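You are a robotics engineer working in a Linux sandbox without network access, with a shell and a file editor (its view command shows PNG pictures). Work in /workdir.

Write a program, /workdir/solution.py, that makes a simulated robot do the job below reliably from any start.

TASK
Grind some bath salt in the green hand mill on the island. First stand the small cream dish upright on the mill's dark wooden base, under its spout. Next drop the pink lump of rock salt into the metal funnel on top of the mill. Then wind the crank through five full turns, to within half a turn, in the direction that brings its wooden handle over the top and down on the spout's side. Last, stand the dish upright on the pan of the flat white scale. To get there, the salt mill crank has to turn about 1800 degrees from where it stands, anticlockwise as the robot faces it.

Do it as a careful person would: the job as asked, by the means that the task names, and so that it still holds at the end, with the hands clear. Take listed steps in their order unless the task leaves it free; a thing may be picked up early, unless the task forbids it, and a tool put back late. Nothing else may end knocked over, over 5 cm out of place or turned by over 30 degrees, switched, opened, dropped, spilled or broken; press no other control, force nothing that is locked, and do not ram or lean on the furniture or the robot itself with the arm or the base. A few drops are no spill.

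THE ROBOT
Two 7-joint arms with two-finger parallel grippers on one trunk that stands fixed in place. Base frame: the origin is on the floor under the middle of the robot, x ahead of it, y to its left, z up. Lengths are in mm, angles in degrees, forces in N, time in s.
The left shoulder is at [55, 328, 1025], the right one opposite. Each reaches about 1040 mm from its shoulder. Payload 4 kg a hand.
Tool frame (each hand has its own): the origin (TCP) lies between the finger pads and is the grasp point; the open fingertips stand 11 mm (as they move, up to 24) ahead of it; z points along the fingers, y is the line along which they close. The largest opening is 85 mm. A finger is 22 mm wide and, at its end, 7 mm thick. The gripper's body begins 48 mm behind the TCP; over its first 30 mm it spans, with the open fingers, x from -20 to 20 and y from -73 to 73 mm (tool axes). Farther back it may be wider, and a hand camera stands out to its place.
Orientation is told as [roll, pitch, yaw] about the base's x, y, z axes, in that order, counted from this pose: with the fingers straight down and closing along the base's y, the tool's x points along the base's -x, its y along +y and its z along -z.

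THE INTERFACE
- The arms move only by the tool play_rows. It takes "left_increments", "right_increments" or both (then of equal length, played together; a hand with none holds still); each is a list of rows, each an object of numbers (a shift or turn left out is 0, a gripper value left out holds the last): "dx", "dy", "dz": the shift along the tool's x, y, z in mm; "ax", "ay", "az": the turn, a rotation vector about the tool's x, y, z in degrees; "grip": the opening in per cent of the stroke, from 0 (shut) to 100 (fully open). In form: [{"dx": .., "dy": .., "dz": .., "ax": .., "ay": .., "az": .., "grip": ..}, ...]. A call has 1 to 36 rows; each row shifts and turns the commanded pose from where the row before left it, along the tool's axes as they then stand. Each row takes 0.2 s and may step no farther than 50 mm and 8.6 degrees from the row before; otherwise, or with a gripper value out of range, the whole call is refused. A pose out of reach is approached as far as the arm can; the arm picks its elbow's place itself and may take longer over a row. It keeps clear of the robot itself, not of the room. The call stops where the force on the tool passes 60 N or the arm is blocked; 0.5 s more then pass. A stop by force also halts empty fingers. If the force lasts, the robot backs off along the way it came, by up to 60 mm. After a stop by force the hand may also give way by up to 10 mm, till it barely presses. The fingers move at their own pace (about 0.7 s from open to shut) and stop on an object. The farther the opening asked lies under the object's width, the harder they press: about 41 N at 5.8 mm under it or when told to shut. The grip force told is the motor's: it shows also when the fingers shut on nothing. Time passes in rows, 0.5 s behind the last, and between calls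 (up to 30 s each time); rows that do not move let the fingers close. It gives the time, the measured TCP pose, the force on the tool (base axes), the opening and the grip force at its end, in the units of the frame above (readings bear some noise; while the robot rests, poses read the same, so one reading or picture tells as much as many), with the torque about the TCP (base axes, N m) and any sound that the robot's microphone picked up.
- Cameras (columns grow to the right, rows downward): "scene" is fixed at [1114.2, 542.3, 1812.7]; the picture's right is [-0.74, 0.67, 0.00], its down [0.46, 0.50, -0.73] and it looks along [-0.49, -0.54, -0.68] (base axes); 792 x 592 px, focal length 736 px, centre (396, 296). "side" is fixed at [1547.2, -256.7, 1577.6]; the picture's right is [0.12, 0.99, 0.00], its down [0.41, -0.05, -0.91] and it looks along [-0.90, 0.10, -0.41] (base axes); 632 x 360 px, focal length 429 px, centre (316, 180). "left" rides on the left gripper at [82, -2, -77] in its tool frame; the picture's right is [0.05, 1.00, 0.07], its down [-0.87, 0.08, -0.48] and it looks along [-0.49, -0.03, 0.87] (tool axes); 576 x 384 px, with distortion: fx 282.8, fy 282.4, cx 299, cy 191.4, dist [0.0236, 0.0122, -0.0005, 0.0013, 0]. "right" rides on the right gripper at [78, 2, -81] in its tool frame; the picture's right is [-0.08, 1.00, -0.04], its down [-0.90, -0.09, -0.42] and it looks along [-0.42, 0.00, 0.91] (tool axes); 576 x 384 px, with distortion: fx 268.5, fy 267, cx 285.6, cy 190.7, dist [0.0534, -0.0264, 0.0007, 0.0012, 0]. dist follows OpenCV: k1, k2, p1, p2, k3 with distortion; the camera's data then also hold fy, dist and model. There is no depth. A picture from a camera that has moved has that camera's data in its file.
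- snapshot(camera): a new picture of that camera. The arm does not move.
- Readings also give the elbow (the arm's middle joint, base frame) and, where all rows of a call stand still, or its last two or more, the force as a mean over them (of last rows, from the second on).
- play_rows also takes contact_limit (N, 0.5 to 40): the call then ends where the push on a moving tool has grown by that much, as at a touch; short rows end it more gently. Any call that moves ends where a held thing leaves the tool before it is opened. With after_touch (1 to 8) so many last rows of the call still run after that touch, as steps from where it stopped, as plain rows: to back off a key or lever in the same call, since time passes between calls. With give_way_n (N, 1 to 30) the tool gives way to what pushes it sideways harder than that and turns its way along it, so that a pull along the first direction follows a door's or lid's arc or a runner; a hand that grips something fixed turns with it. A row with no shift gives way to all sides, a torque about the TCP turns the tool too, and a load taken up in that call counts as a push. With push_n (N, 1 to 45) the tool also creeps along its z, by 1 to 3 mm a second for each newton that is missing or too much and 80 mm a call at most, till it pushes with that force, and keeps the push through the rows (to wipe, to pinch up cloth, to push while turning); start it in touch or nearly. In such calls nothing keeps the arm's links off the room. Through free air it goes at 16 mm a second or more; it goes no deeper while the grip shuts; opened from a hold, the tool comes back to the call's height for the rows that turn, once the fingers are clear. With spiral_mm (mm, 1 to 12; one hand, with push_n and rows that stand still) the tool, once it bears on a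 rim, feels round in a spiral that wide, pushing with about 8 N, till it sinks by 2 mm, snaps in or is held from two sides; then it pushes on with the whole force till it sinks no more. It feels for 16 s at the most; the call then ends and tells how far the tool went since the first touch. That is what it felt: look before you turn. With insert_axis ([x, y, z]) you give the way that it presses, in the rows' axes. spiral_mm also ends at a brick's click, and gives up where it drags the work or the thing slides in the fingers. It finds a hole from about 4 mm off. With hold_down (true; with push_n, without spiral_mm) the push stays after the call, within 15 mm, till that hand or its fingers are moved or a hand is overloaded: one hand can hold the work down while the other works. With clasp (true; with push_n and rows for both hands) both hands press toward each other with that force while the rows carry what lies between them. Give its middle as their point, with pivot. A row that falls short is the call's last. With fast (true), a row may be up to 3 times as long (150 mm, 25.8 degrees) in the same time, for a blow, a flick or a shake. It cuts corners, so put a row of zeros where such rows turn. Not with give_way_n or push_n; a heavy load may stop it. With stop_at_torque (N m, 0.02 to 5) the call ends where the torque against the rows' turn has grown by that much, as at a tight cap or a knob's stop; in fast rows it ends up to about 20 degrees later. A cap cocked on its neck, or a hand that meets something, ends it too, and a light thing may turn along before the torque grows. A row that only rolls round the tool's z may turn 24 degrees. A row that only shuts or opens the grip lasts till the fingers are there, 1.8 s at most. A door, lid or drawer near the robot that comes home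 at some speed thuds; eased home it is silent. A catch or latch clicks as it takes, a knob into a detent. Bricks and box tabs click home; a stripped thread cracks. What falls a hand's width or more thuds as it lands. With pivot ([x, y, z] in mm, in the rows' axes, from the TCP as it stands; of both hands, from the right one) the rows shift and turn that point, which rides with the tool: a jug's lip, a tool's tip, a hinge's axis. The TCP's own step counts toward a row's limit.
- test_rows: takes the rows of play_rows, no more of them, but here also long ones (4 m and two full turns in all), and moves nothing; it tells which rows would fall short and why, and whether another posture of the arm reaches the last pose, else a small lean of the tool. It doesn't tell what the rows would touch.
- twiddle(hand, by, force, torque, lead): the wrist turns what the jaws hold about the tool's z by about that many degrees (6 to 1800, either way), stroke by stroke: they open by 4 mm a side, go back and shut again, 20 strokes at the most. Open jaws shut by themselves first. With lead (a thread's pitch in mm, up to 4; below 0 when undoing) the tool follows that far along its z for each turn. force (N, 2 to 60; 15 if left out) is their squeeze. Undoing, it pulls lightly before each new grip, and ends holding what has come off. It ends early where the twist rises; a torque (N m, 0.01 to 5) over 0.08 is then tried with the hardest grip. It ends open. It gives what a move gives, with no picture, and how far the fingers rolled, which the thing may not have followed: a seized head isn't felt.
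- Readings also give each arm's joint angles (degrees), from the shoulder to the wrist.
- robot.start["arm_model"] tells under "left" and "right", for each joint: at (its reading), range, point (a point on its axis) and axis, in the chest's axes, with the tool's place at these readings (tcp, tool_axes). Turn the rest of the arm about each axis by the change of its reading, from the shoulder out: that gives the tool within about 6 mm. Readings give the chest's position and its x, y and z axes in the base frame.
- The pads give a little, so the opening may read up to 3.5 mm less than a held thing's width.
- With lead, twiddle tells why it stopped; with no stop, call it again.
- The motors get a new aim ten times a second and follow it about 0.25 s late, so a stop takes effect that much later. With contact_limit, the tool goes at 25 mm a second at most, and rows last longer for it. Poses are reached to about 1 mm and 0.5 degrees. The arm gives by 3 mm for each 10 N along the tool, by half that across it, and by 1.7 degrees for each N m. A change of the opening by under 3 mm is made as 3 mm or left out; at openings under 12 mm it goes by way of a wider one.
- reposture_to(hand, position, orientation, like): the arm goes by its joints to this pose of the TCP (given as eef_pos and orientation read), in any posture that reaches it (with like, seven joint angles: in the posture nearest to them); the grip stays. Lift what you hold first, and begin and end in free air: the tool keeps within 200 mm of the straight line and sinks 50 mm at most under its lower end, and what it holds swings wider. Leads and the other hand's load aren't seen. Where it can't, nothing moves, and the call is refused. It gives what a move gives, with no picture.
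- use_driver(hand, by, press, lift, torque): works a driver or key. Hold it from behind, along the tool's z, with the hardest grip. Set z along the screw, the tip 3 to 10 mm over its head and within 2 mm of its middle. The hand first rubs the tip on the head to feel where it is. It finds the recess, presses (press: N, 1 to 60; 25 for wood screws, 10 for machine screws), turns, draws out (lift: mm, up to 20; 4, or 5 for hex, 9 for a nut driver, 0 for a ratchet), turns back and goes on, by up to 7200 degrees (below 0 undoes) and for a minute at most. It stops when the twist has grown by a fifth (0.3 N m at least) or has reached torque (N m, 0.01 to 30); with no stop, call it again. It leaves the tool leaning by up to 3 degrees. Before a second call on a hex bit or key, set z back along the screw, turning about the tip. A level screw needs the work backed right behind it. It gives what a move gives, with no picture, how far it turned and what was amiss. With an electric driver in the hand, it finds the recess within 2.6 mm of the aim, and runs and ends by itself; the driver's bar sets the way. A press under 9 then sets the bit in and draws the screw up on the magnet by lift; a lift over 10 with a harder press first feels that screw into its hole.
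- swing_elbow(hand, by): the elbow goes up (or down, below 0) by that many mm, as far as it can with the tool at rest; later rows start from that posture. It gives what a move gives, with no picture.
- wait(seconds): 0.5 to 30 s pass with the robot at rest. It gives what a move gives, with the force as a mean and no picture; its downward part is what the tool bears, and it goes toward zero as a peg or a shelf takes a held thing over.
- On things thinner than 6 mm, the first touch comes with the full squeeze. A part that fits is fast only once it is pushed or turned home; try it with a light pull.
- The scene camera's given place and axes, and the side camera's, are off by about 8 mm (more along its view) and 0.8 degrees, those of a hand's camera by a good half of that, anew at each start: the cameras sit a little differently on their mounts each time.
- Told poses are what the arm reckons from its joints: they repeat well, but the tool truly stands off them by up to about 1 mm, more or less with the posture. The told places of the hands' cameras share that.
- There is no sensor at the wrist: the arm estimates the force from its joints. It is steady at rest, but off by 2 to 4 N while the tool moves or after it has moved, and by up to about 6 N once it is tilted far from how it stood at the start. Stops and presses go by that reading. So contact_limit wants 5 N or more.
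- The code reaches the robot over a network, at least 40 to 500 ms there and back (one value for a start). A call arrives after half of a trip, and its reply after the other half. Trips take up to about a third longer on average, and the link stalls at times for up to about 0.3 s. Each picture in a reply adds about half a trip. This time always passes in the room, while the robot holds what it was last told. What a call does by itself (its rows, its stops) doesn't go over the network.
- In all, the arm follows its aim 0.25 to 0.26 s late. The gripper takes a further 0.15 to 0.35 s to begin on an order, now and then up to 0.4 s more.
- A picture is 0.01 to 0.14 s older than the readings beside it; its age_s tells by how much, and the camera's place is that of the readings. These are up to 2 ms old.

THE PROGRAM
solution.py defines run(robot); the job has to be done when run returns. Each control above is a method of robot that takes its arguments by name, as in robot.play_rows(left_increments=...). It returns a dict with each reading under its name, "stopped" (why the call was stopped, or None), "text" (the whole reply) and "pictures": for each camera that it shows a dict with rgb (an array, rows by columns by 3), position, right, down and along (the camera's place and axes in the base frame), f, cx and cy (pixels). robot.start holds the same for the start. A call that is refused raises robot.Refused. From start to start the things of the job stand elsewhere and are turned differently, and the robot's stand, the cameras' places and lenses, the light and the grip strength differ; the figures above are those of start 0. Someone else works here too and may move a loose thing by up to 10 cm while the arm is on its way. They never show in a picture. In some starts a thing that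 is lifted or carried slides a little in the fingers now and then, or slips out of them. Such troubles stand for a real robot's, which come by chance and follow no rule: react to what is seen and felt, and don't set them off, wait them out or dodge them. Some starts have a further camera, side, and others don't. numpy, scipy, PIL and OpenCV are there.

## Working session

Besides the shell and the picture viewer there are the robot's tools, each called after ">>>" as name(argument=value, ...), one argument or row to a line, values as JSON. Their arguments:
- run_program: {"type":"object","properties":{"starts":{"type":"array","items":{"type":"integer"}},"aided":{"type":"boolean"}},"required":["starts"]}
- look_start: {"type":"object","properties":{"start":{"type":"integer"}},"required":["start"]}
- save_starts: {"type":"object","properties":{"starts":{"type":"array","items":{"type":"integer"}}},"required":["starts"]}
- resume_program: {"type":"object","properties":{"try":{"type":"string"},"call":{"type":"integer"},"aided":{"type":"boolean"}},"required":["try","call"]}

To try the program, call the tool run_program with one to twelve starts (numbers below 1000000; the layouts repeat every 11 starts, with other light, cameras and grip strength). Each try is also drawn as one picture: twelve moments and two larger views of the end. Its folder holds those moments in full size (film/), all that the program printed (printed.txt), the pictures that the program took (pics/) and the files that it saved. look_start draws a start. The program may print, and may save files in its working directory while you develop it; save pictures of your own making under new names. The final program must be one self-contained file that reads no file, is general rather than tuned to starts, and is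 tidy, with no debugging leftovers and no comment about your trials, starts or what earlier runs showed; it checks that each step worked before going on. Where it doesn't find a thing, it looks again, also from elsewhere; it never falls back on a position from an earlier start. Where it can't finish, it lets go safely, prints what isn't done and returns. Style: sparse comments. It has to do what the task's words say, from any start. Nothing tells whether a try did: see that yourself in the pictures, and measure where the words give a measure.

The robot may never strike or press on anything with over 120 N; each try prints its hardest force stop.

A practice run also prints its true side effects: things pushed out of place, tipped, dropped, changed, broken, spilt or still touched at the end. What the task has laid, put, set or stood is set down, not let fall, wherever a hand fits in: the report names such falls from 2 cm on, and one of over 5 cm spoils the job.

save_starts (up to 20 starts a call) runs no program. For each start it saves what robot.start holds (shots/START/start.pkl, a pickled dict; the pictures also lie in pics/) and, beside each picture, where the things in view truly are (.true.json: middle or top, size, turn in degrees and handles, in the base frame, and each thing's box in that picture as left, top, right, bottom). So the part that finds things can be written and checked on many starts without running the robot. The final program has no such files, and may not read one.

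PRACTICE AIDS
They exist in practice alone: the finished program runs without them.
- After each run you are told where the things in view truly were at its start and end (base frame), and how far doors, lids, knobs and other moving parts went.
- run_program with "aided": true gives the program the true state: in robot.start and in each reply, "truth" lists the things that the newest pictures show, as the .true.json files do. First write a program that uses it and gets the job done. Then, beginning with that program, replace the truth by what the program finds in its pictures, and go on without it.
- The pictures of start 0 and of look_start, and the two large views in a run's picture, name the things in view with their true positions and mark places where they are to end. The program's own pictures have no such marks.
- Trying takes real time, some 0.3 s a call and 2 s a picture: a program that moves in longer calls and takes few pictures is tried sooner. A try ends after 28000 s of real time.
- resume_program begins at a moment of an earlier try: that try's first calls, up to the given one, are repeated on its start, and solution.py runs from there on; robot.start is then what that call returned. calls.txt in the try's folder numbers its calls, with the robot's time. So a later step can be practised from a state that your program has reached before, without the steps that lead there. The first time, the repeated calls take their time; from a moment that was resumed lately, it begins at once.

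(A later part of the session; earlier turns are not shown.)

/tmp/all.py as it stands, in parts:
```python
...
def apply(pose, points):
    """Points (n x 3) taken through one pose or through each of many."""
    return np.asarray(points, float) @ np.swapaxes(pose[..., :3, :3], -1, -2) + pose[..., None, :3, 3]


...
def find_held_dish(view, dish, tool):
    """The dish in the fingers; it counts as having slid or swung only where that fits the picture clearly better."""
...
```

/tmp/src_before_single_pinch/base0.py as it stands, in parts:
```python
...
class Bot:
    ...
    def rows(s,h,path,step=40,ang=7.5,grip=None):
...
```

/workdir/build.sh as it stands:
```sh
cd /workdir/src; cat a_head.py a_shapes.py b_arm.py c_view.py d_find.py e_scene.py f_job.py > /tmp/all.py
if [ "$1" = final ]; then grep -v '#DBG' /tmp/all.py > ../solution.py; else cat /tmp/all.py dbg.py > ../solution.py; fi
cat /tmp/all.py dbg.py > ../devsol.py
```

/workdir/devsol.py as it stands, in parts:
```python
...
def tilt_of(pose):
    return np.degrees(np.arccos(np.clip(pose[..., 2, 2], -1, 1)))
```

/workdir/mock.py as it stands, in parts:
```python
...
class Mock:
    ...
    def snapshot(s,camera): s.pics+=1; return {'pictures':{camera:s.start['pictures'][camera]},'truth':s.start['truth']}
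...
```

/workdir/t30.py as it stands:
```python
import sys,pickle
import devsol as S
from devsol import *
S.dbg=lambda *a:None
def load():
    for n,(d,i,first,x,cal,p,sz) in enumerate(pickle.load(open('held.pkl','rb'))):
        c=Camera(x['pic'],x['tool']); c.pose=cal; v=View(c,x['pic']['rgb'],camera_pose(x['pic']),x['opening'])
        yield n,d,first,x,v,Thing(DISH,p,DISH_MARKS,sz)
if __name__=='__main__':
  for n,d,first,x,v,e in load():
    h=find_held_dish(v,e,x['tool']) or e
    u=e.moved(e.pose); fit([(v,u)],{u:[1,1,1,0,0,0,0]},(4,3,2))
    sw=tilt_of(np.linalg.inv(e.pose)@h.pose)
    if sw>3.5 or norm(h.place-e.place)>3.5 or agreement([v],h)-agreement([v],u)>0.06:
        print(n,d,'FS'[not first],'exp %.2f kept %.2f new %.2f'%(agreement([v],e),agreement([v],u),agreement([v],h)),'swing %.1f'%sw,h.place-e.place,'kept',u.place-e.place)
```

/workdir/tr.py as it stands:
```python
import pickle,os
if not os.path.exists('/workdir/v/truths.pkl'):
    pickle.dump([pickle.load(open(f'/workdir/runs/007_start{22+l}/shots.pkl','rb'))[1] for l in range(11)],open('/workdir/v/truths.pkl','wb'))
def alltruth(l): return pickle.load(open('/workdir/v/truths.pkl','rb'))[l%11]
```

>>> run_program(
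  starts=[69,70,71,72,73,74,75,76,77,78,79,80],
)

```text
start 69: the program ran to its end; ended at 389 s after 195 calls; force stops 0; side effects: salt dish was dropped, not set down; picture: runs/023_start69/film.png
truly, at the start (base frame, mm): salt dish middle [542.0, -506.0, 911.0], turned 153.0 degrees; stand under the mill's chute top [722.0, -319.0, 907.0], turned 148.0 degrees; rock salt lump middle [452.0, -553.0, 901.0], turned -1.0 degrees; salt mill middle [699.0, -356.0, 1019.0], turned 148.0 degrees; salt mill crank middle [594.0, -336.0, 1118.0], turned to 0.0 degrees (shut 0.0, open 360.0); herb scale pan top [316.0, -969.0, 909.0], turned -129.0 degrees; granite pestle middle [302.0, -731.0, 909.0], turned 49.0 degrees; herb scale tare button middle [201.0, -946.0, 910.0], slid to -0.0 (shut 0.0, open 2.0); granite mortar middle [465.0, -819.0, 927.0], turned 51.0 degrees; herb scale middle [302.0, -957.0, 900.0], turned -129.0 degrees
truly, at the end (base frame, mm): salt dish middle [567.0, 708.0, 11.0], turned -23.0 degrees; stand under the mill's chute top [722.0, -319.0, 907.0], turned 148.0 degrees; rock salt lump middle [452.0, -553.0, 901.0], turned -1.0 degrees; salt mill middle [699.0, -356.0, 1019.0], turned 148.0 degrees; salt mill crank middle [594.0, -336.0, 1118.0], turned to 0.0 degrees (shut 0.0, open 360.0); herb scale pan top [316.0, -969.0, 909.0], turned -129.0 degrees
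truly, parts that move: salt mill crank turns from 0 (shut) to 360 (open) degrees: 0 at the start, 0 to 0 on the way, 0 at the end; herb scale tare button slides from 0 (shut) to 2 (open) mm: -0 at the start, -0 to -0 on the way, -0 at the end; sachets drawer slides from 0 (shut) to 274 (open) mm: 0 at the start, 0 to 0 on the way, -0 at the end; labels drawer slides from 0 (shut) to 274 (open) mm: -0 at the start, -0 to -0 on the way, -0 at the end
Trouble: the right arm stopped (stopped in row 15 (right hand): the held thing left the tool; the commanded pose is now the measured one).
Trouble: the dish is not to be seen standing upright.
Trouble: the dish is not to be seen standing upright.
Trouble: the dish is not to be seen standing upright.
Trouble: the dish is not to be seen standing upright.
Trouble: the dish is not to be seen standing upright.
Not done: standing the dish under the spout; dropping the lump into the funnel; winding the crank through five turns; standing the dish on the scale.

start 70: the program ran to its end; ended at 499 s after 238 calls; force stops 0; side effects: none; picture: runs/023_start70/film.png
truly, at the start (base frame, mm): salt dish middle [565.0, 166.0, 920.0], turned 81.0 degrees; stand under the mill's chute top [632.0, 383.0, 916.0], turned -66.0 degrees; rock salt lump middle [593.0, 57.0, 910.0], turned 111.0 degrees; salt mill middle [671.0, 401.0, 1028.0], turned -66.0 degrees; salt mill crank middle [748.0, 327.0, 1127.0], turned to 0.0 degrees (shut 0.0, open 360.0); herb scale pan top [724.0, -311.0, 918.0], turned -92.0 degrees; herb scale tare button middle [618.0, -363.0, 919.0], slid to -0.0 (shut 0.0, open 2.0); open tea sachet middle [563.0, -516.0, 905.0]; granite pestle middle [570.0, -130.0, 917.0], turned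 86.0 degrees; open bath salt sachet middle [560.0, -596.0, 905.0]; herb scale middle [706.0, -311.0, 909.0], turned -92.0 degrees; open foot soak sachet middle [557.0, -676.0, 905.0]
truly, at the end (base frame, mm): salt dish middle [722.0, -311.0, 938.0], turned 48.0 degrees; stand under the mill's chute top [633.0, 383.0, 916.0], turned -65.0 degrees; rock salt lump middle [-26572.0, 42165.0, -99997.0], turned 114.0 degrees; salt mill middle [672.0, 401.0, 1028.0], turned -65.0 degrees; salt mill crank middle [753.0, 329.0, 1127.0], turned to 1797.3 degrees (shut 0.0, open 360.0); herb scale pan top [724.0, -311.0, 918.0], turned -92.0 degrees
truly, parts that move: salt mill crank turns from 0 (shut) to 360 (open) degrees: 0 at the start, 0 to 1797.4 on the way, 1797.3 at the end; herb scale tare button slides from 0 (shut) to 2 (open) mm: -0 at the start, -0 to -0 on the way, -0 at the end; sealer arm turns from 0 (shut) to 20 (open) degrees: -0 at the start, -0 to -0 on the way, -0 at the end; sachets drawer slides from 0 (shut) to 274 (open) mm: 0 at the start, 0 to 0 on the way, 0 at the end; salt drawer slides from 0 (shut) to 274 (open) mm: 0 at the start, 0 to 0 on the way, 0 at the end; labels drawer slides from 0 (shut) to 274 (open) mm: -0 at the start, -0 to -0 on the way, -0 at the end
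Done.

start 71: the program ran to its end; ended at 509 s after 252 calls; force stops 0; side effects: none; picture: runs/023_start71/film.png
truly, at the start (base frame, mm): salt dish middle [541.0, -201.0, 921.0], turned -157.0 degrees; stand under the mill's chute top [715.0, -138.0, 916.0], turned -113.0 degrees; rock salt lump middle [627.0, -333.0, 910.0], turned 163.0 degrees; salt mill middle [755.0, -155.0, 1028.0], turned -113.0 degrees; salt mill crank middle [753.0, -262.0, 1127.0], turned to 0.0 degrees (shut 0.0, open 360.0); herb scale pan top [258.0, -710.0, 918.0], turned -135.0 degrees; granite pestle middle [272.0, -472.0, 918.0], turned 43.0 degrees; resin tear middle [551.0, -439.0, 913.0], turned 63.0 degrees; granite mortar middle [424.0, -578.0, 936.0], turned 45.0 degrees; resin tear middle [598.0, -433.0, 913.0], turned 32.0 degrees; lump tray middle [601.0, -458.0, 909.0], turned -173.0 degrees; resin tear middle [645.0, -426.0, 913.0], turned 37.0 degrees; herb scale middle [246.0, -697.0, 909.0], turned -135.0 degrees
truly, at the end (base frame, mm): salt dish middle [259.0, -710.0, 939.0], turned -158.0 degrees; stand under the mill's chute top [718.0, -139.0, 916.0], turned -112.0 degrees; rock salt lump middle [9827.0, 48860.0, -99999.0], turned 93.0 degrees; salt mill middle [758.0, -155.0, 1028.0], turned -112.0 degrees; salt mill crank middle [760.0, -263.0, 1127.0], turned to 1798.4 degrees (shut 0.0, open 360.0); herb scale pan top [258.0, -710.0, 918.0], turned -135.0 degrees; granite mortar middle [424.0, -578.0, 936.0], turned 45.0 degrees; granite pestle middle [272.0, -472.0, 918.0], turned 43.0 degrees; sachet sealer plug middle [335.0, -887.0, 1026.0], turned -135.0 degrees; herb drier plug middle [501.0, -842.0, 1026.0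], turned 45.0 degrees; herb scale middle [246.0, -697.0, 909.0], turned -135.0 degrees
truly, parts that move: salt mill crank turns from 0 (shut) to 360 (open) degrees: 0 at the start, 0 to 1798.4 on the way, 1798.4 at the end; herb scale tare button slides from 0 (shut) to 2 (open) mm: -0 at the start, -0 to -0 on the way, -0 at the end; salt drawer slides from 0 (shut) to 274 (open) mm: 0 at the start, 0 to 0 on the way, 0 at the end; sachets drawer slides from 0 (shut) to 274 (open) mm: 0 at the start, 0 to 0 on the way, 0 at the end; labels drawer slides from 0 (shut) to 274 (open) mm: -0 at the start, -0 to -0 on the way, -0 at the end; sealer arm turns from 0 (shut) to 20 (open) degrees: -0 at the start, -0 to -0 on the way, -0 at the end
Done.

start 72: the program ran to its end; ended at 482 s after 244 calls; force stops 0; side effects: none; picture: runs/023_start72/film.png
truly, at the start (base frame, mm): salt dish middle [824.0, -6.0, 914.0], turned -180.0 degrees; stand under the mill's chute top [746.0, 271.0, 909.0], turned -167.0 degrees; rock salt lump middle [765.0, -174.0, 903.0], turned 180.0 degrees; salt mill middle [756.0, 229.0, 1021.0], turned -167.0 degrees; salt mill crank middle [669.0, 167.0, 1120.0], turned to 0.0 degrees (shut 0.0, open 360.0); herb scale pan top [907.0, -514.0, 911.0], turned -89.0 degrees; granite pestle middle [745.0, -340.0, 911.0], turned 89.0 degrees
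truly, at the end (base frame, mm): salt dish middle [906.0, -513.0, 932.0], turned 153.0 degrees; stand under the mill's chute top [746.0, 271.0, 909.0], turned -167.0 degrees; rock salt lump middle [-28144.0, 40764.0, -100006.0], turned -131.0 degrees; salt mill middle [756.0, 229.0, 1021.0], turned -167.0 degrees; salt mill crank middle [669.0, 167.0, 1120.0], turned to 1799.4 degrees (shut 0.0, open 360.0); herb scale pan top [907.0, -514.0, 911.0], turned -89.0 degrees
truly, parts that move: salt mill crank turns from 0 (shut) to 360 (open) degrees: 0 at the start, -0.1 to 1799.4 on the way, 1799.4 at the end; herb scale tare button slides from 0 (shut) to 2 (open) mm: -0 at the start, -0 to -0 on the way, -0 at the end; sachets drawer slides from 0 (shut) to 274 (open) mm: 0 at the start, 0 to 0 on the way, 0 at the end; salt drawer slides from 0 (shut) to 274 (open) mm: 0 at the start, 0 to 0 on the way, 0 at the end; labels drawer slides from 0 (shut) to 274 (open) mm: -0 at the start, -0 to -0 on the way, -0 at the end
Done.

start 73: the program ran to its end; ended at 512 s after 248 calls; force stops 0; side effects: none; picture: runs/023_start73/film.png
truly, at the start (base frame, mm): salt dish middle [542.0, -51.0, 912.0], turned 83.0 degrees; stand under the mill's chute top [561.0, 313.0, 908.0], turned -74.0 degrees; rock salt lump middle [672.0, 134.0, 902.0], turned -61.0 degrees; salt mill middle [602.0, 325.0, 1020.0], turned -74.0 degrees; salt mill crank middle [668.0, 241.0, 1119.0], turned to -0.0 degrees (shut 0.0, open 360.0); herb scale pan top [653.0, -410.0, 910.0], turned -97.0 degrees; granite pestle middle [515.0, -216.0, 910.0], turned 81.0 degrees; herb scale tare button middle [543.0, -452.0, 911.0], slid to -0.0 (shut 0.0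, open 2.0); herb scale middle [635.0, -408.0, 901.0], turned -97.0 degrees; open tea sachet middle [474.0, -600.0, 897.0]; granite mortar middle [700.0, -204.0, 928.0], turned 83.0 degrees; open bath salt sachet middle [464.0, -679.0, 897.0]
truly, at the end (base frame, mm): salt dish middle [653.0, -409.0, 930.0], turned 69.0 degrees; stand under the mill's chute top [562.0, 313.0, 908.0], turned -73.0 degrees; rock salt lump middle [-22766.0, 44312.0, -100009.0], turned -84.0 degrees; salt mill middle [603.0, 325.0, 1020.0], turned -73.0 degrees; salt mill crank middle [673.0, 243.0, 1119.0], turned to 1797.4 degrees (shut 0.0, open 360.0); herb scale pan top [653.0, -410.0, 910.0], turned -97.0 degrees; open tea sachet middle [474.0, -600.0, 897.0]
truly, parts that move: salt mill crank turns from 0 (shut) to 360 (open) degrees: -0 at the start, -0 to 1797.4 on the way, 1797.4 at the end; herb scale tare button slides from 0 (shut) to 2 (open) mm: -0 at the start, -0 to -0 on the way, -0 at the end; sealer arm turns from 0 (shut) to 20 (open) degrees: -0 at the start, -0 to -0 on the way, -0 at the end; salt drawer slides from 0 (shut) to 274 (open) mm: 0 at the start, 0 to 0 on the way, 0 at the end; sachets drawer slides from 0 (shut) to 274 (open) mm: 0 at the start, 0 to 0 on the way, 0 at the end; labels drawer slides from 0 (shut) to 274 (open) mm: -0 at the start, -0 to -0 on the way, -0 at the end
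Trouble: the dish is no longer where it was.
Done.

start 74: the program ran to its end; ended at 508 s after 251 calls; force stops 0; side effects: none; picture: runs/023_start74/film.png
truly, at the start (base frame, mm): salt dish middle [523.0, -93.0, 917.0], turned -31.0 degrees; stand under the mill's chute top [580.0, 238.0, 912.0], turned -133.0 degrees; rock salt lump middle [508.0, 42.0, 906.0], turned 177.0 degrees; salt mill middle [612.0, 208.0, 1025.0], turned -133.0 degrees; salt mill crank middle [573.0, 109.0, 1124.0], turned to 0.0 degrees (shut 0.0, open 360.0); herb scale pan top [990.0, -316.0, 914.0], turned -45.0 degrees; shea butter block middle [706.0, 444.0, 911.0], turned -179.0 degrees; shea butter block middle [748.0, 401.0, 911.0], turned 163.0 degrees; granite pestle middle [753.0, -304.0, 914.0], turned 133.0 degrees
truly, at the end (base frame, mm): salt dish middle [988.0, -316.0, 935.0], turned -30.0 degrees; stand under the mill's chute top [580.0, 237.0, 912.0], turned -134.0 degrees; rock salt lump middle [-48627.0, 9016.0, -99997.0], turned -52.0 degrees; salt mill middle [611.0, 207.0, 1025.0], turned -134.0 degrees; salt mill crank middle [572.0, 107.0, 1124.0], turned to 1798.9 degrees (shut 0.0, open 360.0); herb scale pan top [990.0, -316.0, 914.0], turned -45.0 degrees
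truly, parts that move: salt mill crank turns from 0 (shut) to 360 (open) degrees: 0 at the start, -0.4 to 1798.9 on the way, 1798.9 at the end; herb scale tare button slides from 0 (shut) to 2 (open) mm: -0 at the start, -0 to -0 on the way, -0 at the end; salt drawer slides from 0 (shut) to 274 (open) mm: 0 at the start, 0 to 0 on the way, 0 at the end; sachets drawer slides from 0 (shut) to 274 (open) mm: 0 at the start, 0 to 0 on the way, 0 at the end; labels drawer slides from 0 (shut) to 274 (open) mm: -0 at the start, -0 to -0 on the way, -0 at the end
Trouble: the dish is no longer where it was.
Done.

start 75: the program ran to its end; ended at 546 s after 254 calls; force stops 0; side effects: none; picture: runs/023_start75/film.png
truly, at the start (base frame, mm): salt dish middle [561.0, -20.0, 928.0], turned -90.0 degrees; stand under the mill's chute top [843.0, 5.0, 924.0], turned -173.0 degrees; rock salt lump middle [555.0, -315.0, 918.0], turned 130.0 degrees; salt mill middle [848.0, -37.0, 1036.0], turned -173.0 degrees; salt mill crank middle [754.0, -88.0, 1135.0], turned to 0.0 degrees (shut 0.0, open 360.0); herb scale pan top [732.0, -698.0, 926.0], turned -91.0 degrees; granite pestle middle [576.0, -519.0, 925.0], turned 87.0 degrees; resin tear middle [750.0, -276.0, 921.0], turned 168.0 degrees; resin tear middle [787.0, -306.0, 921.0], turned 163.0 degrees; granite mortar middle [758.0, -488.0, 943.0], turned 89.0 degrees; lump tray middle [803.0, -288.0, 917.0], turned -42.0 degrees; resin tear middle [822.0, -338.0, 921.0], turned -166.0 degrees
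truly, at the end (base frame, mm): salt dish middle [733.0, -697.0, 946.0], turned -94.0 degrees; stand under the mill's chute top [842.0, 5.0, 924.0], turned -173.0 degrees; rock salt lump middle [-27017.0, 41486.0, -99992.0], turned 157.0 degrees; salt mill middle [847.0, -37.0, 1036.0], turned -173.0 degrees; salt mill crank middle [753.0, -89.0, 1135.0], turned to 1799.6 degrees (shut 0.0, open 360.0); herb scale pan top [732.0, -698.0, 926.0], turned -91.0 degrees
truly, parts that move: salt mill crank turns from 0 (shut) to 360 (open) degrees: 0 at the start, 0 to 1799.6 on the way, 1799.6 at the end; herb scale tare button slides from 0 (shut) to 2 (open) mm: -0 at the start, -0 to -0 on the way, -0 at the end; sachets drawer slides from 0 (shut) to 274 (open) mm: 0 at the start, 0 to 0 on the way, 0 at the end; labels drawer slides from 0 (shut) to 274 (open) mm: -0 at the start, -0 to -0 on the way, -0 at the end; salt drawer slides from 0 (shut) to 274 (open) mm: 0 at the start, 0 to 0 on the way, 0 at the end
Trouble: the dish is no longer where it was.
Done.

start 76: the program ran to its end; ended at 551 s after 250 calls; force stops 0; side effects: none; picture: runs/023_start76/film.png
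truly, at the start (base frame, mm): salt dish middle [646.0, 292.0, 925.0], turned -96.0 degrees; stand under the mill's chute top [565.0, 458.0, 920.0], turned -87.0 degrees; rock salt lump middle [641.0, 197.0, 914.0], turned 62.0 degrees; salt mill middle [608.0, 460.0, 1033.0], turned -87.0 degrees; salt mill crank middle [652.0, 363.0, 1132.0], turned to 0.0 degrees (shut 0.0, open 360.0); herb scale pan top [726.0, -262.0, 922.0], turned -85.0 degrees; herb scale tare button middle [627.0, -325.0, 924.0], slid to -0.0 (shut 0.0, open 2.0); open tea sachet middle [588.0, -484.0, 910.0]; granite pestle middle [552.0, -99.0, 922.0], turned 93.0 degrees; open bath salt sachet middle [595.0, -563.0, 910.0]; herb scale middle [708.0, -263.0, 913.0], turned -85.0 degrees; open foot soak sachet middle [601.0, -643.0, 910.0]; resin tear middle [736.0, 193.0, 917.0], turned 105.0 degrees
truly, at the end (base frame, mm): salt dish middle [725.0, -261.0, 943.0], turned -92.0 degrees; stand under the mill's chute top [568.0, 458.0, 920.0], turned -86.0 degrees; rock salt lump middle [-31127.0, 38896.0, -99993.0], turned 27.0 degrees; salt mill middle [611.0, 461.0, 1033.0], turned -86.0 degrees; salt mill crank middle [658.0, 365.0, 1132.0], turned to 1799.8 degrees (shut 0.0, open 360.0); herb scale pan top [726.0, -262.0, 922.0], turned -85.0 degrees
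truly, parts that move: salt mill crank turns from 0 (shut) to 360 (open) degrees: 0 at the start, -1.7 to 1799.8 on the way, 1799.8 at the end; herb scale tare button slides from 0 (shut) to 2 (open) mm: -0 at the start, -0 to -0 on the way, -0 at the end; sealer arm turns from 0 (shut) to 20 (open) degrees: -0 at the start, -0 to -0 on the way, -0 at the end; sachets drawer slides from 0 (shut) to 274 (open) mm: 0 at the start, 0 to 0 on the way, 0 at the end; salt drawer slides from 0 (shut) to 274 (open) mm: 0 at the start, 0 to 0 on the way, 0 at the end
Trouble: the dish is no longer where it was.
Done.

start 77: the program ran to its end; ended at 529 s after 242 calls; force stops 0; side effects: none; picture: runs/023_start77/film.png
truly, at the start (base frame, mm): salt dish middle [604.0, -116.0, 917.0], turned 88.0 degrees; stand under the mill's chute top [638.0, 258.0, 912.0], turned -167.0 degrees; rock salt lump middle [744.0, -172.0, 906.0], turned 101.0 degrees; salt mill middle [648.0, 216.0, 1024.0], turned -167.0 degrees; salt mill crank middle [560.0, 155.0, 1123.0], turned to 0.0 degrees (shut 0.0, open 360.0); herb scale pan top [814.0, -489.0, 914.0], turned -85.0 degrees; granite pestle middle [640.0, -327.0, 914.0], turned 93.0 degrees
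truly, at the end (base frame, mm): salt dish middle [812.0, -489.0, 935.0], turned 89.0 degrees; stand under the mill's chute top [638.0, 257.0, 912.0], turned -167.0 degrees; rock salt lump middle [-31092.0, 38628.0, -100003.0], turned 81.0 degrees; salt mill middle [647.0, 215.0, 1024.0], turned -167.0 degrees; salt mill crank middle [560.0, 152.0, 1123.0], turned to 1798.5 degrees (shut 0.0, open 360.0); herb scale pan top [814.0, -489.0, 914.0], turned -85.0 degrees
truly, parts that move: salt mill crank turns from 0 (shut) to 360 (open) degrees: 0 at the start, -0.7 to 1798.5 on the way, 1798.5 at the end; herb scale tare button slides from 0 (shut) to 2 (open) mm: -0 at the start, -0 to -0 on the way, -0 at the end; sachets drawer slides from 0 (shut) to 274 (open) mm: 0 at the start, 0 to 0 on the way, 0 at the end; salt drawer slides from 0 (shut) to 274 (open) mm: 0 at the start, 0 to 0 on the way, 0 at the end; labels drawer slides from 0 (shut) to 274 (open) mm: -0 at the start, -0 to -0 on the way, -0 at the end; sealer arm turns from 0 (shut) to 20 (open) degrees: -0 at the start, -0 to -0 on the way, -0 at the end
Done.

start 78: the program ran to its end; ended at 524 s after 242 calls; force stops 0; side effects: none; picture: runs/023_start78/film.png
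truly, at the start (base frame, mm): salt dish middle [522.0, 144.0, 923.0], turned -163.0 degrees; stand under the mill's chute top [697.0, 527.0, 918.0], turned -101.0 degrees; rock salt lump middle [528.0, 238.0, 912.0], turned 41.0 degrees; salt mill middle [739.0, 519.0, 1031.0], turned -101.0 degrees; salt mill crank middle [759.0, 414.0, 1130.0], turned to 0.0 degrees (shut 0.0, open 360.0); herb scale pan top [737.0, -226.0, 920.0], turned -84.0 degrees; open tea sachet middle [603.0, -450.0, 908.0]; herb scale tare button middle [639.0, -291.0, 921.0], slid to -0.0 (shut 0.0, open 2.0); open bath salt sachet middle [611.0, -530.0, 908.0]; granite pestle middle [560.0, -67.0, 920.0], turned 94.0 degrees; herb scale middle [719.0, -228.0, 911.0], turned -84.0 degrees; open foot soak sachet middle [619.0, -609.0, 908.0]; resin tear middle [733.0, 240.0, 915.0], turned 122.0 degrees; resin tear middle [736.0, 193.0, 915.0], turned 117.0 degrees
truly, at the end (base frame, mm): salt dish middle [736.0, -225.0, 941.0], turned -164.0 degrees; stand under the mill's chute top [695.0, 529.0, 918.0], turned -103.0 degrees; rock salt lump middle [-31847.0, 38338.0, -99988.0], turned -155.0 degrees; salt mill middle [737.0, 519.0, 1031.0], turned -103.0 degrees; salt mill crank middle [754.0, 414.0, 1130.0], turned to 1799.4 degrees (shut 0.0, open 360.0); herb scale pan top [737.0, -226.0, 920.0], turned -84.0 degrees
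truly, parts that move: salt mill crank turns from 0 (shut) to 360 (open) degrees: 0 at the start, -0.3 to 1799.5 on the way, 1799.4 at the end; herb scale tare button slides from 0 (shut) to 2 (open) mm: -0 at the start, -0 to -0 on the way, -0 at the end; sealer arm turns from 0 (shut) to 20 (open) degrees: -0 at the start, -0 to -0 on the way, -0 at the end; sachets drawer slides from 0 (shut) to 274 (open) mm: 0 at the start, 0 to 0 on the way, 0 at the end; salt drawer slides from 0 (shut) to 274 (open) mm: 0 at the start, 0 to 0 on the way, 0 at the end; labels drawer slides from 0 (shut) to 274 (open) mm: -0 at the start, -0 to -0 on the way, -0 at the end
Done.

start 79: the program ran to its end; ended at 452 s after 237 calls; force stops 0; side effects: none; picture: runs/023_start79/film.png
truly, at the start (base frame, mm): salt dish middle [543.0, -305.0, 912.0], turned 116.0 degrees; stand under the mill's chute top [687.0, -93.0, 907.0], turned -145.0 degrees; rock salt lump middle [463.0, -487.0, 901.0], turned -137.0 degrees; salt mill middle [711.0, -128.0, 1020.0], turned -145.0 degrees; salt mill crank middle [653.0, -217.0, 1119.0], turned to 0.0 degrees (shut 0.0, open 360.0); herb scale pan top [231.0, -739.0, 909.0], turned -139.0 degrees; granite pestle middle [258.0, -503.0, 909.0], turned 39.0 degrees; resin tear middle [569.0, -449.0, 904.0], turned 95.0 degrees; resin tear middle [550.0, -493.0, 904.0], turned 90.0 degrees; resin tear middle [530.0, -536.0, 904.0], turned 121.0 degrees; lump tray middle [572.0, -503.0, 900.0], turned -115.0 degrees; granite mortar middle [404.0, -618.0, 927.0], turned 41.0 degrees
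truly, at the end (base frame, mm): salt dish middle [234.0, -740.0, 930.0], turned 134.0 degrees; stand under the mill's chute top [687.0, -93.0, 907.0], turned -145.0 degrees; rock salt lump middle [12678.0, 48188.0, -99999.0], turned -102.0 degrees; salt mill middle [711.0, -128.0, 1020.0], turned -145.0 degrees; salt mill crank middle [653.0, -219.0, 1119.0], turned to 1798.9 degrees (shut 0.0, open 360.0); herb scale pan top [231.0, -739.0, 909.0], turned -139.0 degrees; granite mortar middle [404.0, -618.0, 927.0], turned 41.0 degrees; granite pestle middle [258.0, -503.0, 909.0], turned 39.0 degrees
truly, parts that move: salt mill crank turns from 0 (shut) to 360 (open) degrees: 0 at the start, -0.2 to 1798.9 on the way, 1798.9 at the end; herb scale tare button slides from 0 (shut) to 2 (open) mm: -0 at the start, -0 to -0 on the way, -0 at the end; sachets drawer slides from 0 (shut) to 274 (open) mm: 0 at the start, 0 to 0 on the way, 0 at the end; labels drawer slides from 0 (shut) to 274 (open) mm: -0 at the start, -0 to -0 on the way, -0 at the end; sealer arm turns from 0 (shut) to 20 (open) degrees: -0 at the start, -0 to -0 on the way, -0 at the end; salt drawer slides from 0 (shut) to 274 (open) mm: 0 at the start, 0 to 0 on the way, 0 at the end
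Done.

start 80: the program ran to its end; ended at 539 s after 240 calls; force stops 0; side effects: none; picture: runs/023_start80/film.png
truly, at the start (base frame, mm): salt dish middle [542.0, -506.0, 911.0], turned 153.0 degrees; stand under the mill's chute top [722.0, -319.0, 907.0], turned 148.0 degrees; rock salt lump middle [452.0, -553.0, 901.0], turned -1.0 degrees; salt mill middle [699.0, -356.0, 1019.0], turned 148.0 degrees; salt mill crank middle [594.0, -336.0, 1118.0], turned to 0.0 degrees (shut 0.0, open 360.0); herb scale pan top [316.0, -969.0, 909.0], turned -129.0 degrees; resin tear middle [554.0, -653.0, 904.0], turned 53.0 degrees
truly, at the end (base frame, mm): salt dish middle [315.0, -969.0, 929.0], turned 150.0 degrees; stand under the mill's chute top [720.0, -321.0, 907.0], turned 149.0 degrees; rock salt lump middle [4245.0, 49365.0, -99999.0], turned 52.0 degrees; salt mill middle [698.0, -357.0, 1019.0], turned 149.0 degrees; salt mill crank middle [591.0, -343.0, 1118.0], turned to 1797.1 degrees (shut 0.0, open 360.0); herb scale pan top [316.0, -969.0, 909.0], turned -129.0 degrees
truly, parts that move: salt mill crank turns from 0 (shut) to 360 (open) degrees: 0 at the start, -1.4 to 1797.1 on the way, 1797.1 at the end; herb scale tare button slides from 0 (shut) to 2 (open) mm: -0 at the start, -0 to -0 on the way, -0 at the end; sachets drawer slides from 0 (shut) to 274 (open) mm: 0 at the start, 0 to 0 on the way, 0 at the end; salt drawer slides from 0 (shut) to 274 (open) mm: 0 at the start, 0 to 0 on the way, 0 at the end; labels drawer slides from 0 (shut) to 274 (open) mm: -0 at the start, -0 to -0 on the way, -0 at the end; sealer arm turns from 0 (shut) to 20 (open) degrees: -0 at the start, -0 to -0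 on the way, -0 at the end
Done.
```

```bash
cd /workdir; cp solution.py final_v1.py; sed -n 52,72p runs/023_start69/calls.txt | tr '\n' ';'; ls runs/023_start69/pics/*.png | sed -n 15,24p | xargs -n1 basename | tr '\n' ' '; ls runs/023_start69/film | tr '\n' ' '; grep -h -E "way len" runs/020_start*/printed.txt | sed 's/.*way len//' | paste - - - ; python3 - <<'E'
import glob,cv2,numpy as np
f=sorted(glob.glob('/workdir/runs/023_start69/pics/*.png'))[17:21]
im=[cv2.imread(x) for x in f]; cv2.imwrite('/workdir/v/a.png',np.vstack([np.hstack(im[:2]),np.hstack(im[2:])])); print(f)
E
```

```text
52 122.2 s wait;53 122.3 s snapshot;54 131.4 s play_rows;55 134.0 s play_rows;56 135.1 s wait;57 135.2 s snapshot;58 136.9 s play_rows;59 139.9 s play_rows;60 141.7 s play_rows;61 142.9 s play_rows;62 144.0 s wait;63 144.1 s snapshot;64 152.8 s play_rows;65 154.8 s play_rows;66 156.4 s play_rows;67 158.2 s play_rows;68 160.2 s play_rows;69 161.3 s wait;70 161.4 s snapshot;71 163.9 s play_rows;72 165.0 s wait;061_right.png 065_right.png 068_right.png 073_right.png 080_right.png 089_right.png 092_right.png 096_right.png 099_right.png 103_right.png 00_0s.png 01_30s.png 02_54s.png 03_83s.png 04_103s.png 05_131s.png 06_161s.png 07_192s.png 08_233s.png 09_287s.png 10_342s.png 11_389s.png  261 high 32/39 inland 42	 511 high 207/297 inland 95	 821 high 63/107 inland 42
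 424 high 27/41 inland -11	 409 high 197/302 inland 74	 976 high 105/140 inland -25
 232 high 31/38 inland 53	 522 high 158/295 inland 86	 706 high 31/43 inland 100
 190 high 32/38 inland 65	 378 high 197/308 inland 108	 797 high 50/83 inland 69
 484 high 29/43 inland -39	 497 high 181/289 inland 68	 976 high 99/207 inland -40
 315 high 29/45 inland 51	 430 high 204/293 inland 77	 766 high 51/86 inland 49
 351 high 37/45 inland 59	 457 high 171/297 inland 146	 826 high 49/85 inland 121
 230 high 30/40 inland 97	 448 high 175/293 inland 39	 833 high 45/80 inland 119
 197 high 34/37 inland 102	 430 high 190/299 inland 104	 776 high 49/78 inland 99
 453 high 35/44 inland -21	 494 high 177/298 inland 110	 979 high 56/86 inland -42
 445 high 25/43 inland 46	 443 high 186/306 inland 63	 858 high 53/100 inland 78
 386 high 45/58 inland 40	 516 high 187/303 inland 97	 829 high 52/83 inland 43
['/workdir/runs/023_start69/pics/073_right.png', '/workdir/runs/023_start69/pics/080_right.png', '/workdir/runs/023_start69/pics/089_right.png', '/workdir/runs/023_start69/pics/092_right.png']
```

View /workdir/v/a.png

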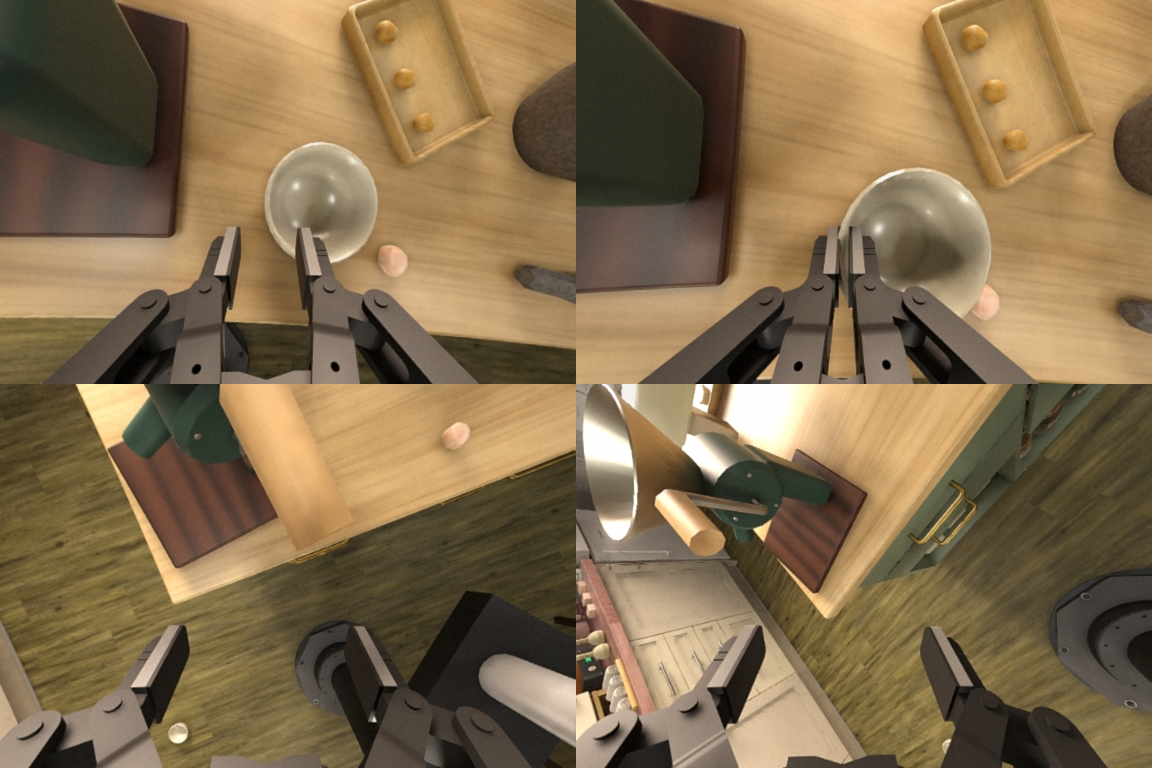

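```bash
cd /workdir; cat > solution.py <<'E'
def run(robot):
    s=robot.start
    print({k:v for k,v in s.items() if k.startswith('right') or k in('t','stopped') or 'sound' in k})
    robot.snapshot(camera='right'); robot.snapshot(camera='scene')
E
```

```text
(no output)
```

>>> resume_program(
  try="023_start69",
  call=71,
)

```text
start 69: the program ran to its end; ended at 164 s after 2 calls; force stops 0; side effects: salt dish was dropped, not set down; picture: runs/024_start69/film.png
truly, at the start (base frame, mm): salt dish middle [542.0, -506.0, 911.0], turned 153.0 degrees; stand under the mill's chute top [722.0, -319.0, 907.0], turned 148.0 degrees; rock salt lump middle [452.0, -553.0, 901.0], turned -1.0 degrees; salt mill middle [699.0, -356.0, 1019.0], turned 148.0 degrees; salt mill crank middle [594.0, -336.0, 1118.0], turned to 0.0 degrees (shut 0.0, open 360.0); herb scale pan top [316.0, -969.0, 909.0], turned -129.0 degrees; granite pestle middle [302.0, -731.0, 909.0], turned 49.0 degrees; herb scale tare button middle [201.0, -946.0, 910.0], slid to -0.0 (shut 0.0, open 2.0); granite mortar middle [465.0, -819.0, 927.0], turned 51.0 degrees; herb scale middle [302.0, -957.0, 900.0], turned -129.0 degrees
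truly, at the end (base frame, mm): salt dish middle [567.0, 708.0, 11.0], turned -23.0 degrees; stand under the mill's chute top [722.0, -319.0, 907.0], turned 148.0 degrees; rock salt lump middle [452.0, -553.0, 901.0], turned -1.0 degrees; salt mill middle [699.0, -356.0, 1019.0], turned 148.0 degrees; salt mill crank middle [594.0, -336.0, 1118.0], turned to 0.0 degrees (shut 0.0, open 360.0); herb scale pan top [316.0, -969.0, 909.0], turned -129.0 degrees
truly, parts that move: salt mill crank turns from 0 (shut) to 360 (open) degrees: 0 at the start, 0 to 0 on the way, 0 at the end; herb scale tare button slides from 0 (shut) to 2 (open) mm: -0 at the start, -0 to -0 on the way, -0 at the end; sachets drawer slides from 0 (shut) to 274 (open) mm: 0 at the start, 0 to 0 on the way, -0 at the end; labels drawer slides from 0 (shut) to 274 (open) mm: -0 at the start, -0 to -0 on the way, -0 at the end
{'stopped': None, 't': 163.9, 'right_eef_pos': [451.5, -259.4, 1123.6], 'right_orientation': [-37.6, 15.7, 77.2], 'right_wrist_force': [1.1, 0.8, 0.4], 'right_ft_torque': [-0.13, 0.28, -0.25], 'right_grip_width': 85.3, 'right_gripper_force': 0.0, 'right_joint angles': [40.8, -2.5, 2.3, 108.3, 42.2, 65.6, -151.1], 'right_elbow': [49.8, -346.1, 1445.0], "right joints allow a turn about the tool's z of": [20.0, -320.0]}
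```

```bash
cd /workdir; cp final_v1.py solution.py; d=$(ls -dt runs/*start69* | head -1); echo $d; ls $d/pics; cat simall.sh ways.sh; wc -l sim*.py
```

```text
runs/024_start69
092_right.json
092_right.png
093_scene.json
093_scene.png
export OMP_NUM_THREADS=1 OPENBLAS_NUM_THREADS=1; sh build.sh; seq $1 $2 | xargs -P2 -n1 python3 sim.py 2>&1 | sed "s/pinch //g; s/'//g"
for n in $(seq $1 $2); do echo -n "$n "; grep '\] way' /tmp/sim$n.txt | sed -E 's/^\[[0-9]*\] way//' | tr '\n' ';'; echo; done
57 sim.py
```

```bash
cd /workdir; cat > solution.py <<'E'
def run(robot):
    s=robot.start
    print({k:v for k,v in s.items() if k.startswith('right') or k in('t','stopped') or 'sound' in k})
    robot.snapshot(camera='right'); robot.snapshot(camera='scene')
E
```

```text
(no output)
```

>>> resume_program(
  try="023_start69",
  call=64,
)

```text
start 69: the program ran to its end; ended at 153 s after 2 calls; force stops 0; side effects: salt dish was dropped, not set down; picture: runs/025_start69/film.png
truly, at the start (base frame, mm): salt dish middle [542.0, -506.0, 911.0], turned 153.0 degrees; stand under the mill's chute top [722.0, -319.0, 907.0], turned 148.0 degrees; rock salt lump middle [452.0, -553.0, 901.0], turned -1.0 degrees; salt mill middle [699.0, -356.0, 1019.0], turned 148.0 degrees; salt mill crank middle [594.0, -336.0, 1118.0], turned to 0.0 degrees (shut 0.0, open 360.0); herb scale pan top [316.0, -969.0, 909.0], turned -129.0 degrees; granite pestle middle [302.0, -731.0, 909.0], turned 49.0 degrees; herb scale tare button middle [201.0, -946.0, 910.0], slid to -0.0 (shut 0.0, open 2.0); granite mortar middle [465.0, -819.0, 927.0], turned 51.0 degrees; herb scale middle [302.0, -957.0, 900.0], turned -129.0 degrees
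truly, at the end (base frame, mm): salt dish middle [509.0, 439.0, 42.0], turned 118.0 degrees; stand under the mill's chute top [722.0, -319.0, 907.0], turned 148.0 degrees; rock salt lump middle [452.0, -553.0, 901.0], turned -1.0 degrees; salt mill middle [699.0, -356.0, 1019.0], turned 148.0 degrees; salt mill crank middle [594.0, -336.0, 1118.0], turned to 0.0 degrees (shut 0.0, open 360.0); herb scale pan top [316.0, -969.0, 909.0], turned -129.0 degrees; sachets drawer middle [628.0, -468.0, 730.0], slid to -0.0 (shut 0.0, open 274.0); resin tear middle [602.0, -655.0, 904.0], turned 22.0 degrees; resin tear middle [554.0, -653.0, 904.0], turned 53.0 degrees; resin tear middle [649.0, -656.0, 904.0], turned 27.0 degrees; lump tray middle [600.0, -680.0, 900.0], turned 177.0 degrees
truly, parts that move: salt mill crank turns from 0 (shut) to 360 (open) degrees: 0 at the start, 0 to 0 on the way, 0 at the end; herb scale tare button slides from 0 (shut) to 2 (open) mm: -0 at the start, -0 to -0 on the way, -0 at the end; sachets drawer slides from 0 (shut) to 274 (open) mm: 0 at the start, 0 to 0 on the way, -0 at the end; labels drawer slides from 0 (shut) to 274 (open) mm: -0 at the start, -0 to -0 on the way, -0 at the end
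{'stopped': 'stopped in row 15 (right hand): the held thing left the tool; the commanded pose is now the measured one', 't': 152.8, 'right_eef_pos': [597.4, -264.7, 979.8], 'right_orientation': [14.4, 29.0, 157.0], 'right_wrist_force': [0.1, -0.3, 1.0], 'right_ft_torque': [-0.17, 0.12, -0.12], 'right_grip_width': 0.0, 'right_gripper_force': 24.9, 'right_joint angles': [24.2, 28.4, 0.6, 90.7, 37.0, 57.5, -69.8], 'right_elbow': [244.8, -253.1, 1395.0], "right joints allow a turn about the tool's z of": [180.0, -260.0]}
```

```bash
cd /workdir; cp final_v1.py solution.py; cat sim.py; python3 - <<'E'
import glob,cv2,numpy as np
d=sorted(glob.glob('/workdir/runs/*_start69'))[-1]; f=sorted(glob.glob(d+'/pics/*.png'))
im=[cv2.imread(x) for x in f]; cv2.imwrite('/workdir/v/a.png',np.hstack([cv2.resize(x,None,fx=384/x.shape[0],fy=384/x.shape[0]) for x in im])); print(f)
E
```

```text
"""planner test: kinematic mock with perception replaced by truth"""
import sys,os,io,contextlib,time,pickle
import numpy as np
import devsol as S
from devsol import *
from tr import alltruth
src=open('/workdir/mock.py').read(); exec(src[src.index('class Mock'):src.index("if __name__")])
def tpose(t): return shift([*t['centre'][:2],t['foot_top_z'][0]])@turn(UP,t['yaw'])
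def setup(n):
    l=n%11; T=pickle.load(open(f'/workdir/runs/007_start{22+l}/shots.pkl','rb'))[1]
    P={k:tpose(T[v]) for k,v in dict(mill='salt mill',dish='salt dish',lump='rock salt lump',scale='herb scale',mortar='granite mortar',pestle='granite pestle',tray='lump tray').items()}
    mk=lambda:dict(mill=Thing(MILL,P['mill']),dish=Thing(DISH,shift(place_of(P['dish'])),DISH_MARKS),lump=Thing(LUMP,shift(place_of(P['lump'])+10*UP)),scale=Thing(SCALE,P['scale'],SCALE_MARKS),
        mortar=Thing([Cone([0,0,0],[0,0,80],82)],P['mortar']),pestle=Thing([Box([-78,-27,0],[78,27,50])],P['pestle']),tray=Thing([Box([-88,-68,0],[88,68,20])],P['tray']))
    if n>=11:
        rng=np.random.default_rng(n); P0=dict(P)
        while True:
            P.update(P0)
            for k,r,a in (('mill',40,15),('dish',100,0),('lump',100,0)): P[k]=shift(rng.uniform(0,r)*heading(rng.uniform(0,360)))@P[k]@turn(UP,rng.uniform(-a,a))
            W=mk(); ok=True
            for k,r in (('dish',60),('lump',28)):
                q=W['scale'].local(W[k].place); ok&=-790<q[0] and -170<q[1]<150 and min(float(t(W[k].place+z*UP)) for j,t in W.items() if j!=k for z in (0,10))>r
            ok&=W['scale'].local(W['mill'].place)[1]<125
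            if ok: break
        c=place_of(P['dish']); G=shift(c+[*rng.uniform(-40,40,2),0])@turn(UP,rng.uniform(-10,10))@shift(-c)
        for k in P: P[k]=G@P[k]
    return mk()
def trial(n):
    W=setup(n); R=Mock(n%11); held={}; log=dict(gap=99,fall=[])
    rail=Thing(RAIL,W['scale'].pose@shift([0,240,0]))
    others=[W[k] for k in('mortar','pestle','tray')]
    class V:
        def __init__(s,camera,*a): s.camera=camera
    S.View=V; S.pad_sighting=lambda *a:None; S.fit=lambda *a,**k:None; S.agreement=lambda *a:.7
    cp=lambda k:(lambda *a:W[k].moved(W[k].pose.copy()))
    S.find_mill,S.find_scale,S.find_dish,S.find_lump,S.find_held_dish=map(cp,('mill','scale','dish','lump','dish'))
    S.find_rail=lambda *a:rail; S.find_worktop=lambda *a:Thing([Box([-836,-450,-200],[125,-30,0])],rail.pose)
    S.find_crank=lambda *a:Thing(CRANK,W['mill'].pose@shift(SHAFT)); S.find_again=lambda v,t,*a:t; S.Clutter=lambda *a:(lambda p:distance_to(others,p))
    S.funnel_is_loaded=lambda *a:W['lump'].place[2]>W['mill'].place[2]+150
    S.trace_lump=lambda v,c:(c,1,1); S.dbg_view=lambda *a:None; S.dbg_end=lambda *a:None
    def on_grip(h):
        T=R.arm[h].forward(R.q[h])[0]
        if h in held and R.w[h]>28: k=held.pop(h)[0]; log['fall'].append((k[0]+h[0].upper(),round(W[k].place[2]-W['mill'].place[2]))); W['dish'].pose[2,3]+=7*(k=='dish')
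        elif R.w[h]<20:
            p=apply(T,[[0,0,14]])[0]
            for k,w in (('dish',6),('lump',25)):
                if W[k](p)<2: held[h]=(k,np.linalg.inv(T)@W[k].pose); R.w[h]=w; return
            R.w[h]=21.6
    def on_step(h):
        if h in held: W[held[h][0]].pose=R.arm[h].forward(R.q[h])[0]@held[h][1]
        g=R.arm[h].gaps(R.q[h],others+[Thing([BASE,funnel_wall,*HOUSING],W['mill'].pose),rail,W['scale']],R.w[h]).min(); log['gap']=min(log['gap'],round(g,1))
    R.on_grip,R.on_step=on_grip,on_step
    out=io.StringIO(); t=time.time()
    with contextlib.redirect_stdout(out): S.run(R)
    out=out.getvalue(); open(f'/tmp/sim{n}.txt','w').write(out)
    print(n,'cpu',round(time.time()-t),log,[l.split('] ')[1] for l in out.splitlines() if 'pinch' in l and l[0]=='['],flush=True)
    for l in sorted(set(l for l in out.splitlines() if l[:1] not in ' [SD' or 'File' in l)): print('    ',l[:200])
for n in sys.argv[1:]: trial(int(n))
['/workdir/runs/025_start69/pics/084_right.png', '/workdir/runs/025_start69/pics/085_scene.png']
```

View /workdir/v/a.png

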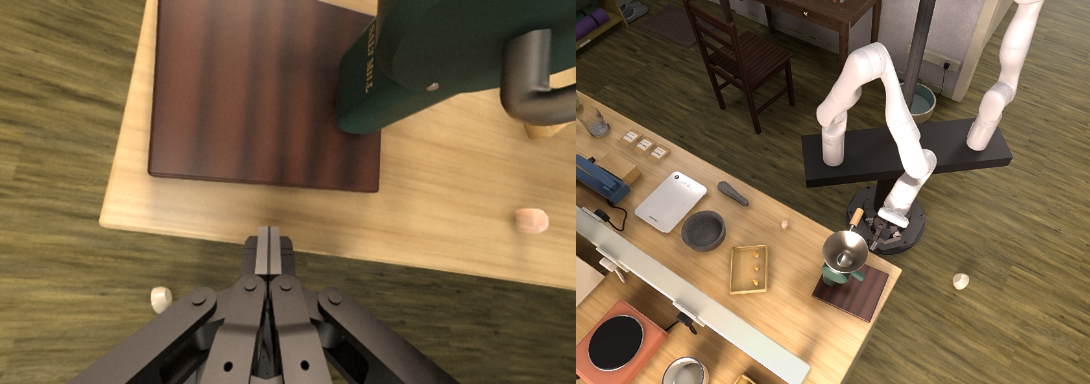

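```bash
cd /workdir; export OMP_NUM_THREADS=1 OPENBLAS_NUM_THREADS=1; cat > t34.py <<'E'
from t30 import *
prev=None; rows=[]
for n,d,first,x,v,e in load():
    if d[:3] not in('017','020'): continue
    h=find_held_dish(v,e,x['tool']); L=np.linalg.inv(x['tool'])@h.pose
    tip=apply(np.linalg.inv(L),[[s*11,0,24.5] for s in(-1,0,1)])[:,2]
    cur=(x['opening'],40-tip,180-tilt_of(L))
    if not first and prev: rows.append(f"{d[9:]} w{prev[0]:.1f}>{cur[0]:.1f} d{prev[1][1]:.0f}>{cur[1][1]:.0f} l{prev[2]:.0f}>{cur[2]:.0f}")
    prev=cur
for i in range(0,len(rows),4): print(' | '.join(rows[i:i+4]))
E
python3 t34.py
```

```text
41 w8.0>5.2 d16>13 l32>29 | 41 w6.4>4.8 d14>12 l46>35 | 42 w8.6>8.6 d15>15 l46>46 | 42 w7.2>7.2 d15>14 l46>46
43 w5.2>4.8 d18>17 l32>29 | 43 w7.2>7.2 d15>13 l46>45 | 44 w5.5>5.5 d17>15 l32>34 | 44 w9.4>9.4 d16>14 l46>47
46 w8.3>8.3 d19>17 l32>33 | 46 w7.2>5.8 d18>16 l32>32 | 48 w6.8>6.8 d17>15 l32>32 | 48 w6.8>4.6 d15>7 l46>40
50 w9.1>9.1 d15>14 l46>46 | 50 w8.4>8.4 d7>7 l62>63 | 52 w8.4>6.5 d18>16 l32>30 | 52 w7.2>6.5 d15>14 l46>46
53 w6.8>6.8 d14>13 l45>47 | 53 w9.2>9.2 d15>13 l46>47 | 54 w5.1>4.7 d17>15 l33>30 | 54 w7.0>5.9 d15>13 l46>40
55 w5.6>5.6 d17>15 l32>34 | 55 w9.2>9.2 d16>14 l47>49 | 56 w7.5>7.5 d17>16 l32>31 | 56 w8.8>8.8 d15>13 l47>47
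57 w8.4>8.4 d18>17 l32>32 | 57 w6.0>5.2 d17>15 l32>32 | 58 w5.6>5.6 d18>16 l32>33 | 58 w6.1>6.1 d18>16 l32>32
59 w6.5>6.5 d17>15 l32>33 | 59 w7.7>7.1 d15>14 l46>46 | 60 w8.0>8.0 d18>19 l32>32 | 60 w7.1>7.1 d18>16 l32>32
61 w9.2>9.2 d15>14 l46>44 | 61 w10.0>9.6 d10>9 l65>62 | 62 w7.1>7.1 d18>17 l32>33 | 62 w7.1>7.1 d17>15 l32>33
63 w8.4>7.9 d18>18 l32>32 | 63 w8.4>8.4 d14>13 l46>46 | 64 w9.2>9.2 d15>15 l46>46 | 64 w7.2>7.2 d15>13 l46>47
65 w5.1>5.1 d17>17 l32>33 | 65 w8.0>7.2 d16>13 l46>39 | 66 w5.5>4.3 d18>15 l32>27 | 66 w9.1>8.9 d16>14 l46>46
67 w6.8>6.8 d17>16 l32>32 | 67 w8.7>8.7 d15>13 l46>46 | 68 w8.4>8.4 d18>17 l32>32 | 68 w8.0>8.0 d18>19 l32>32
```

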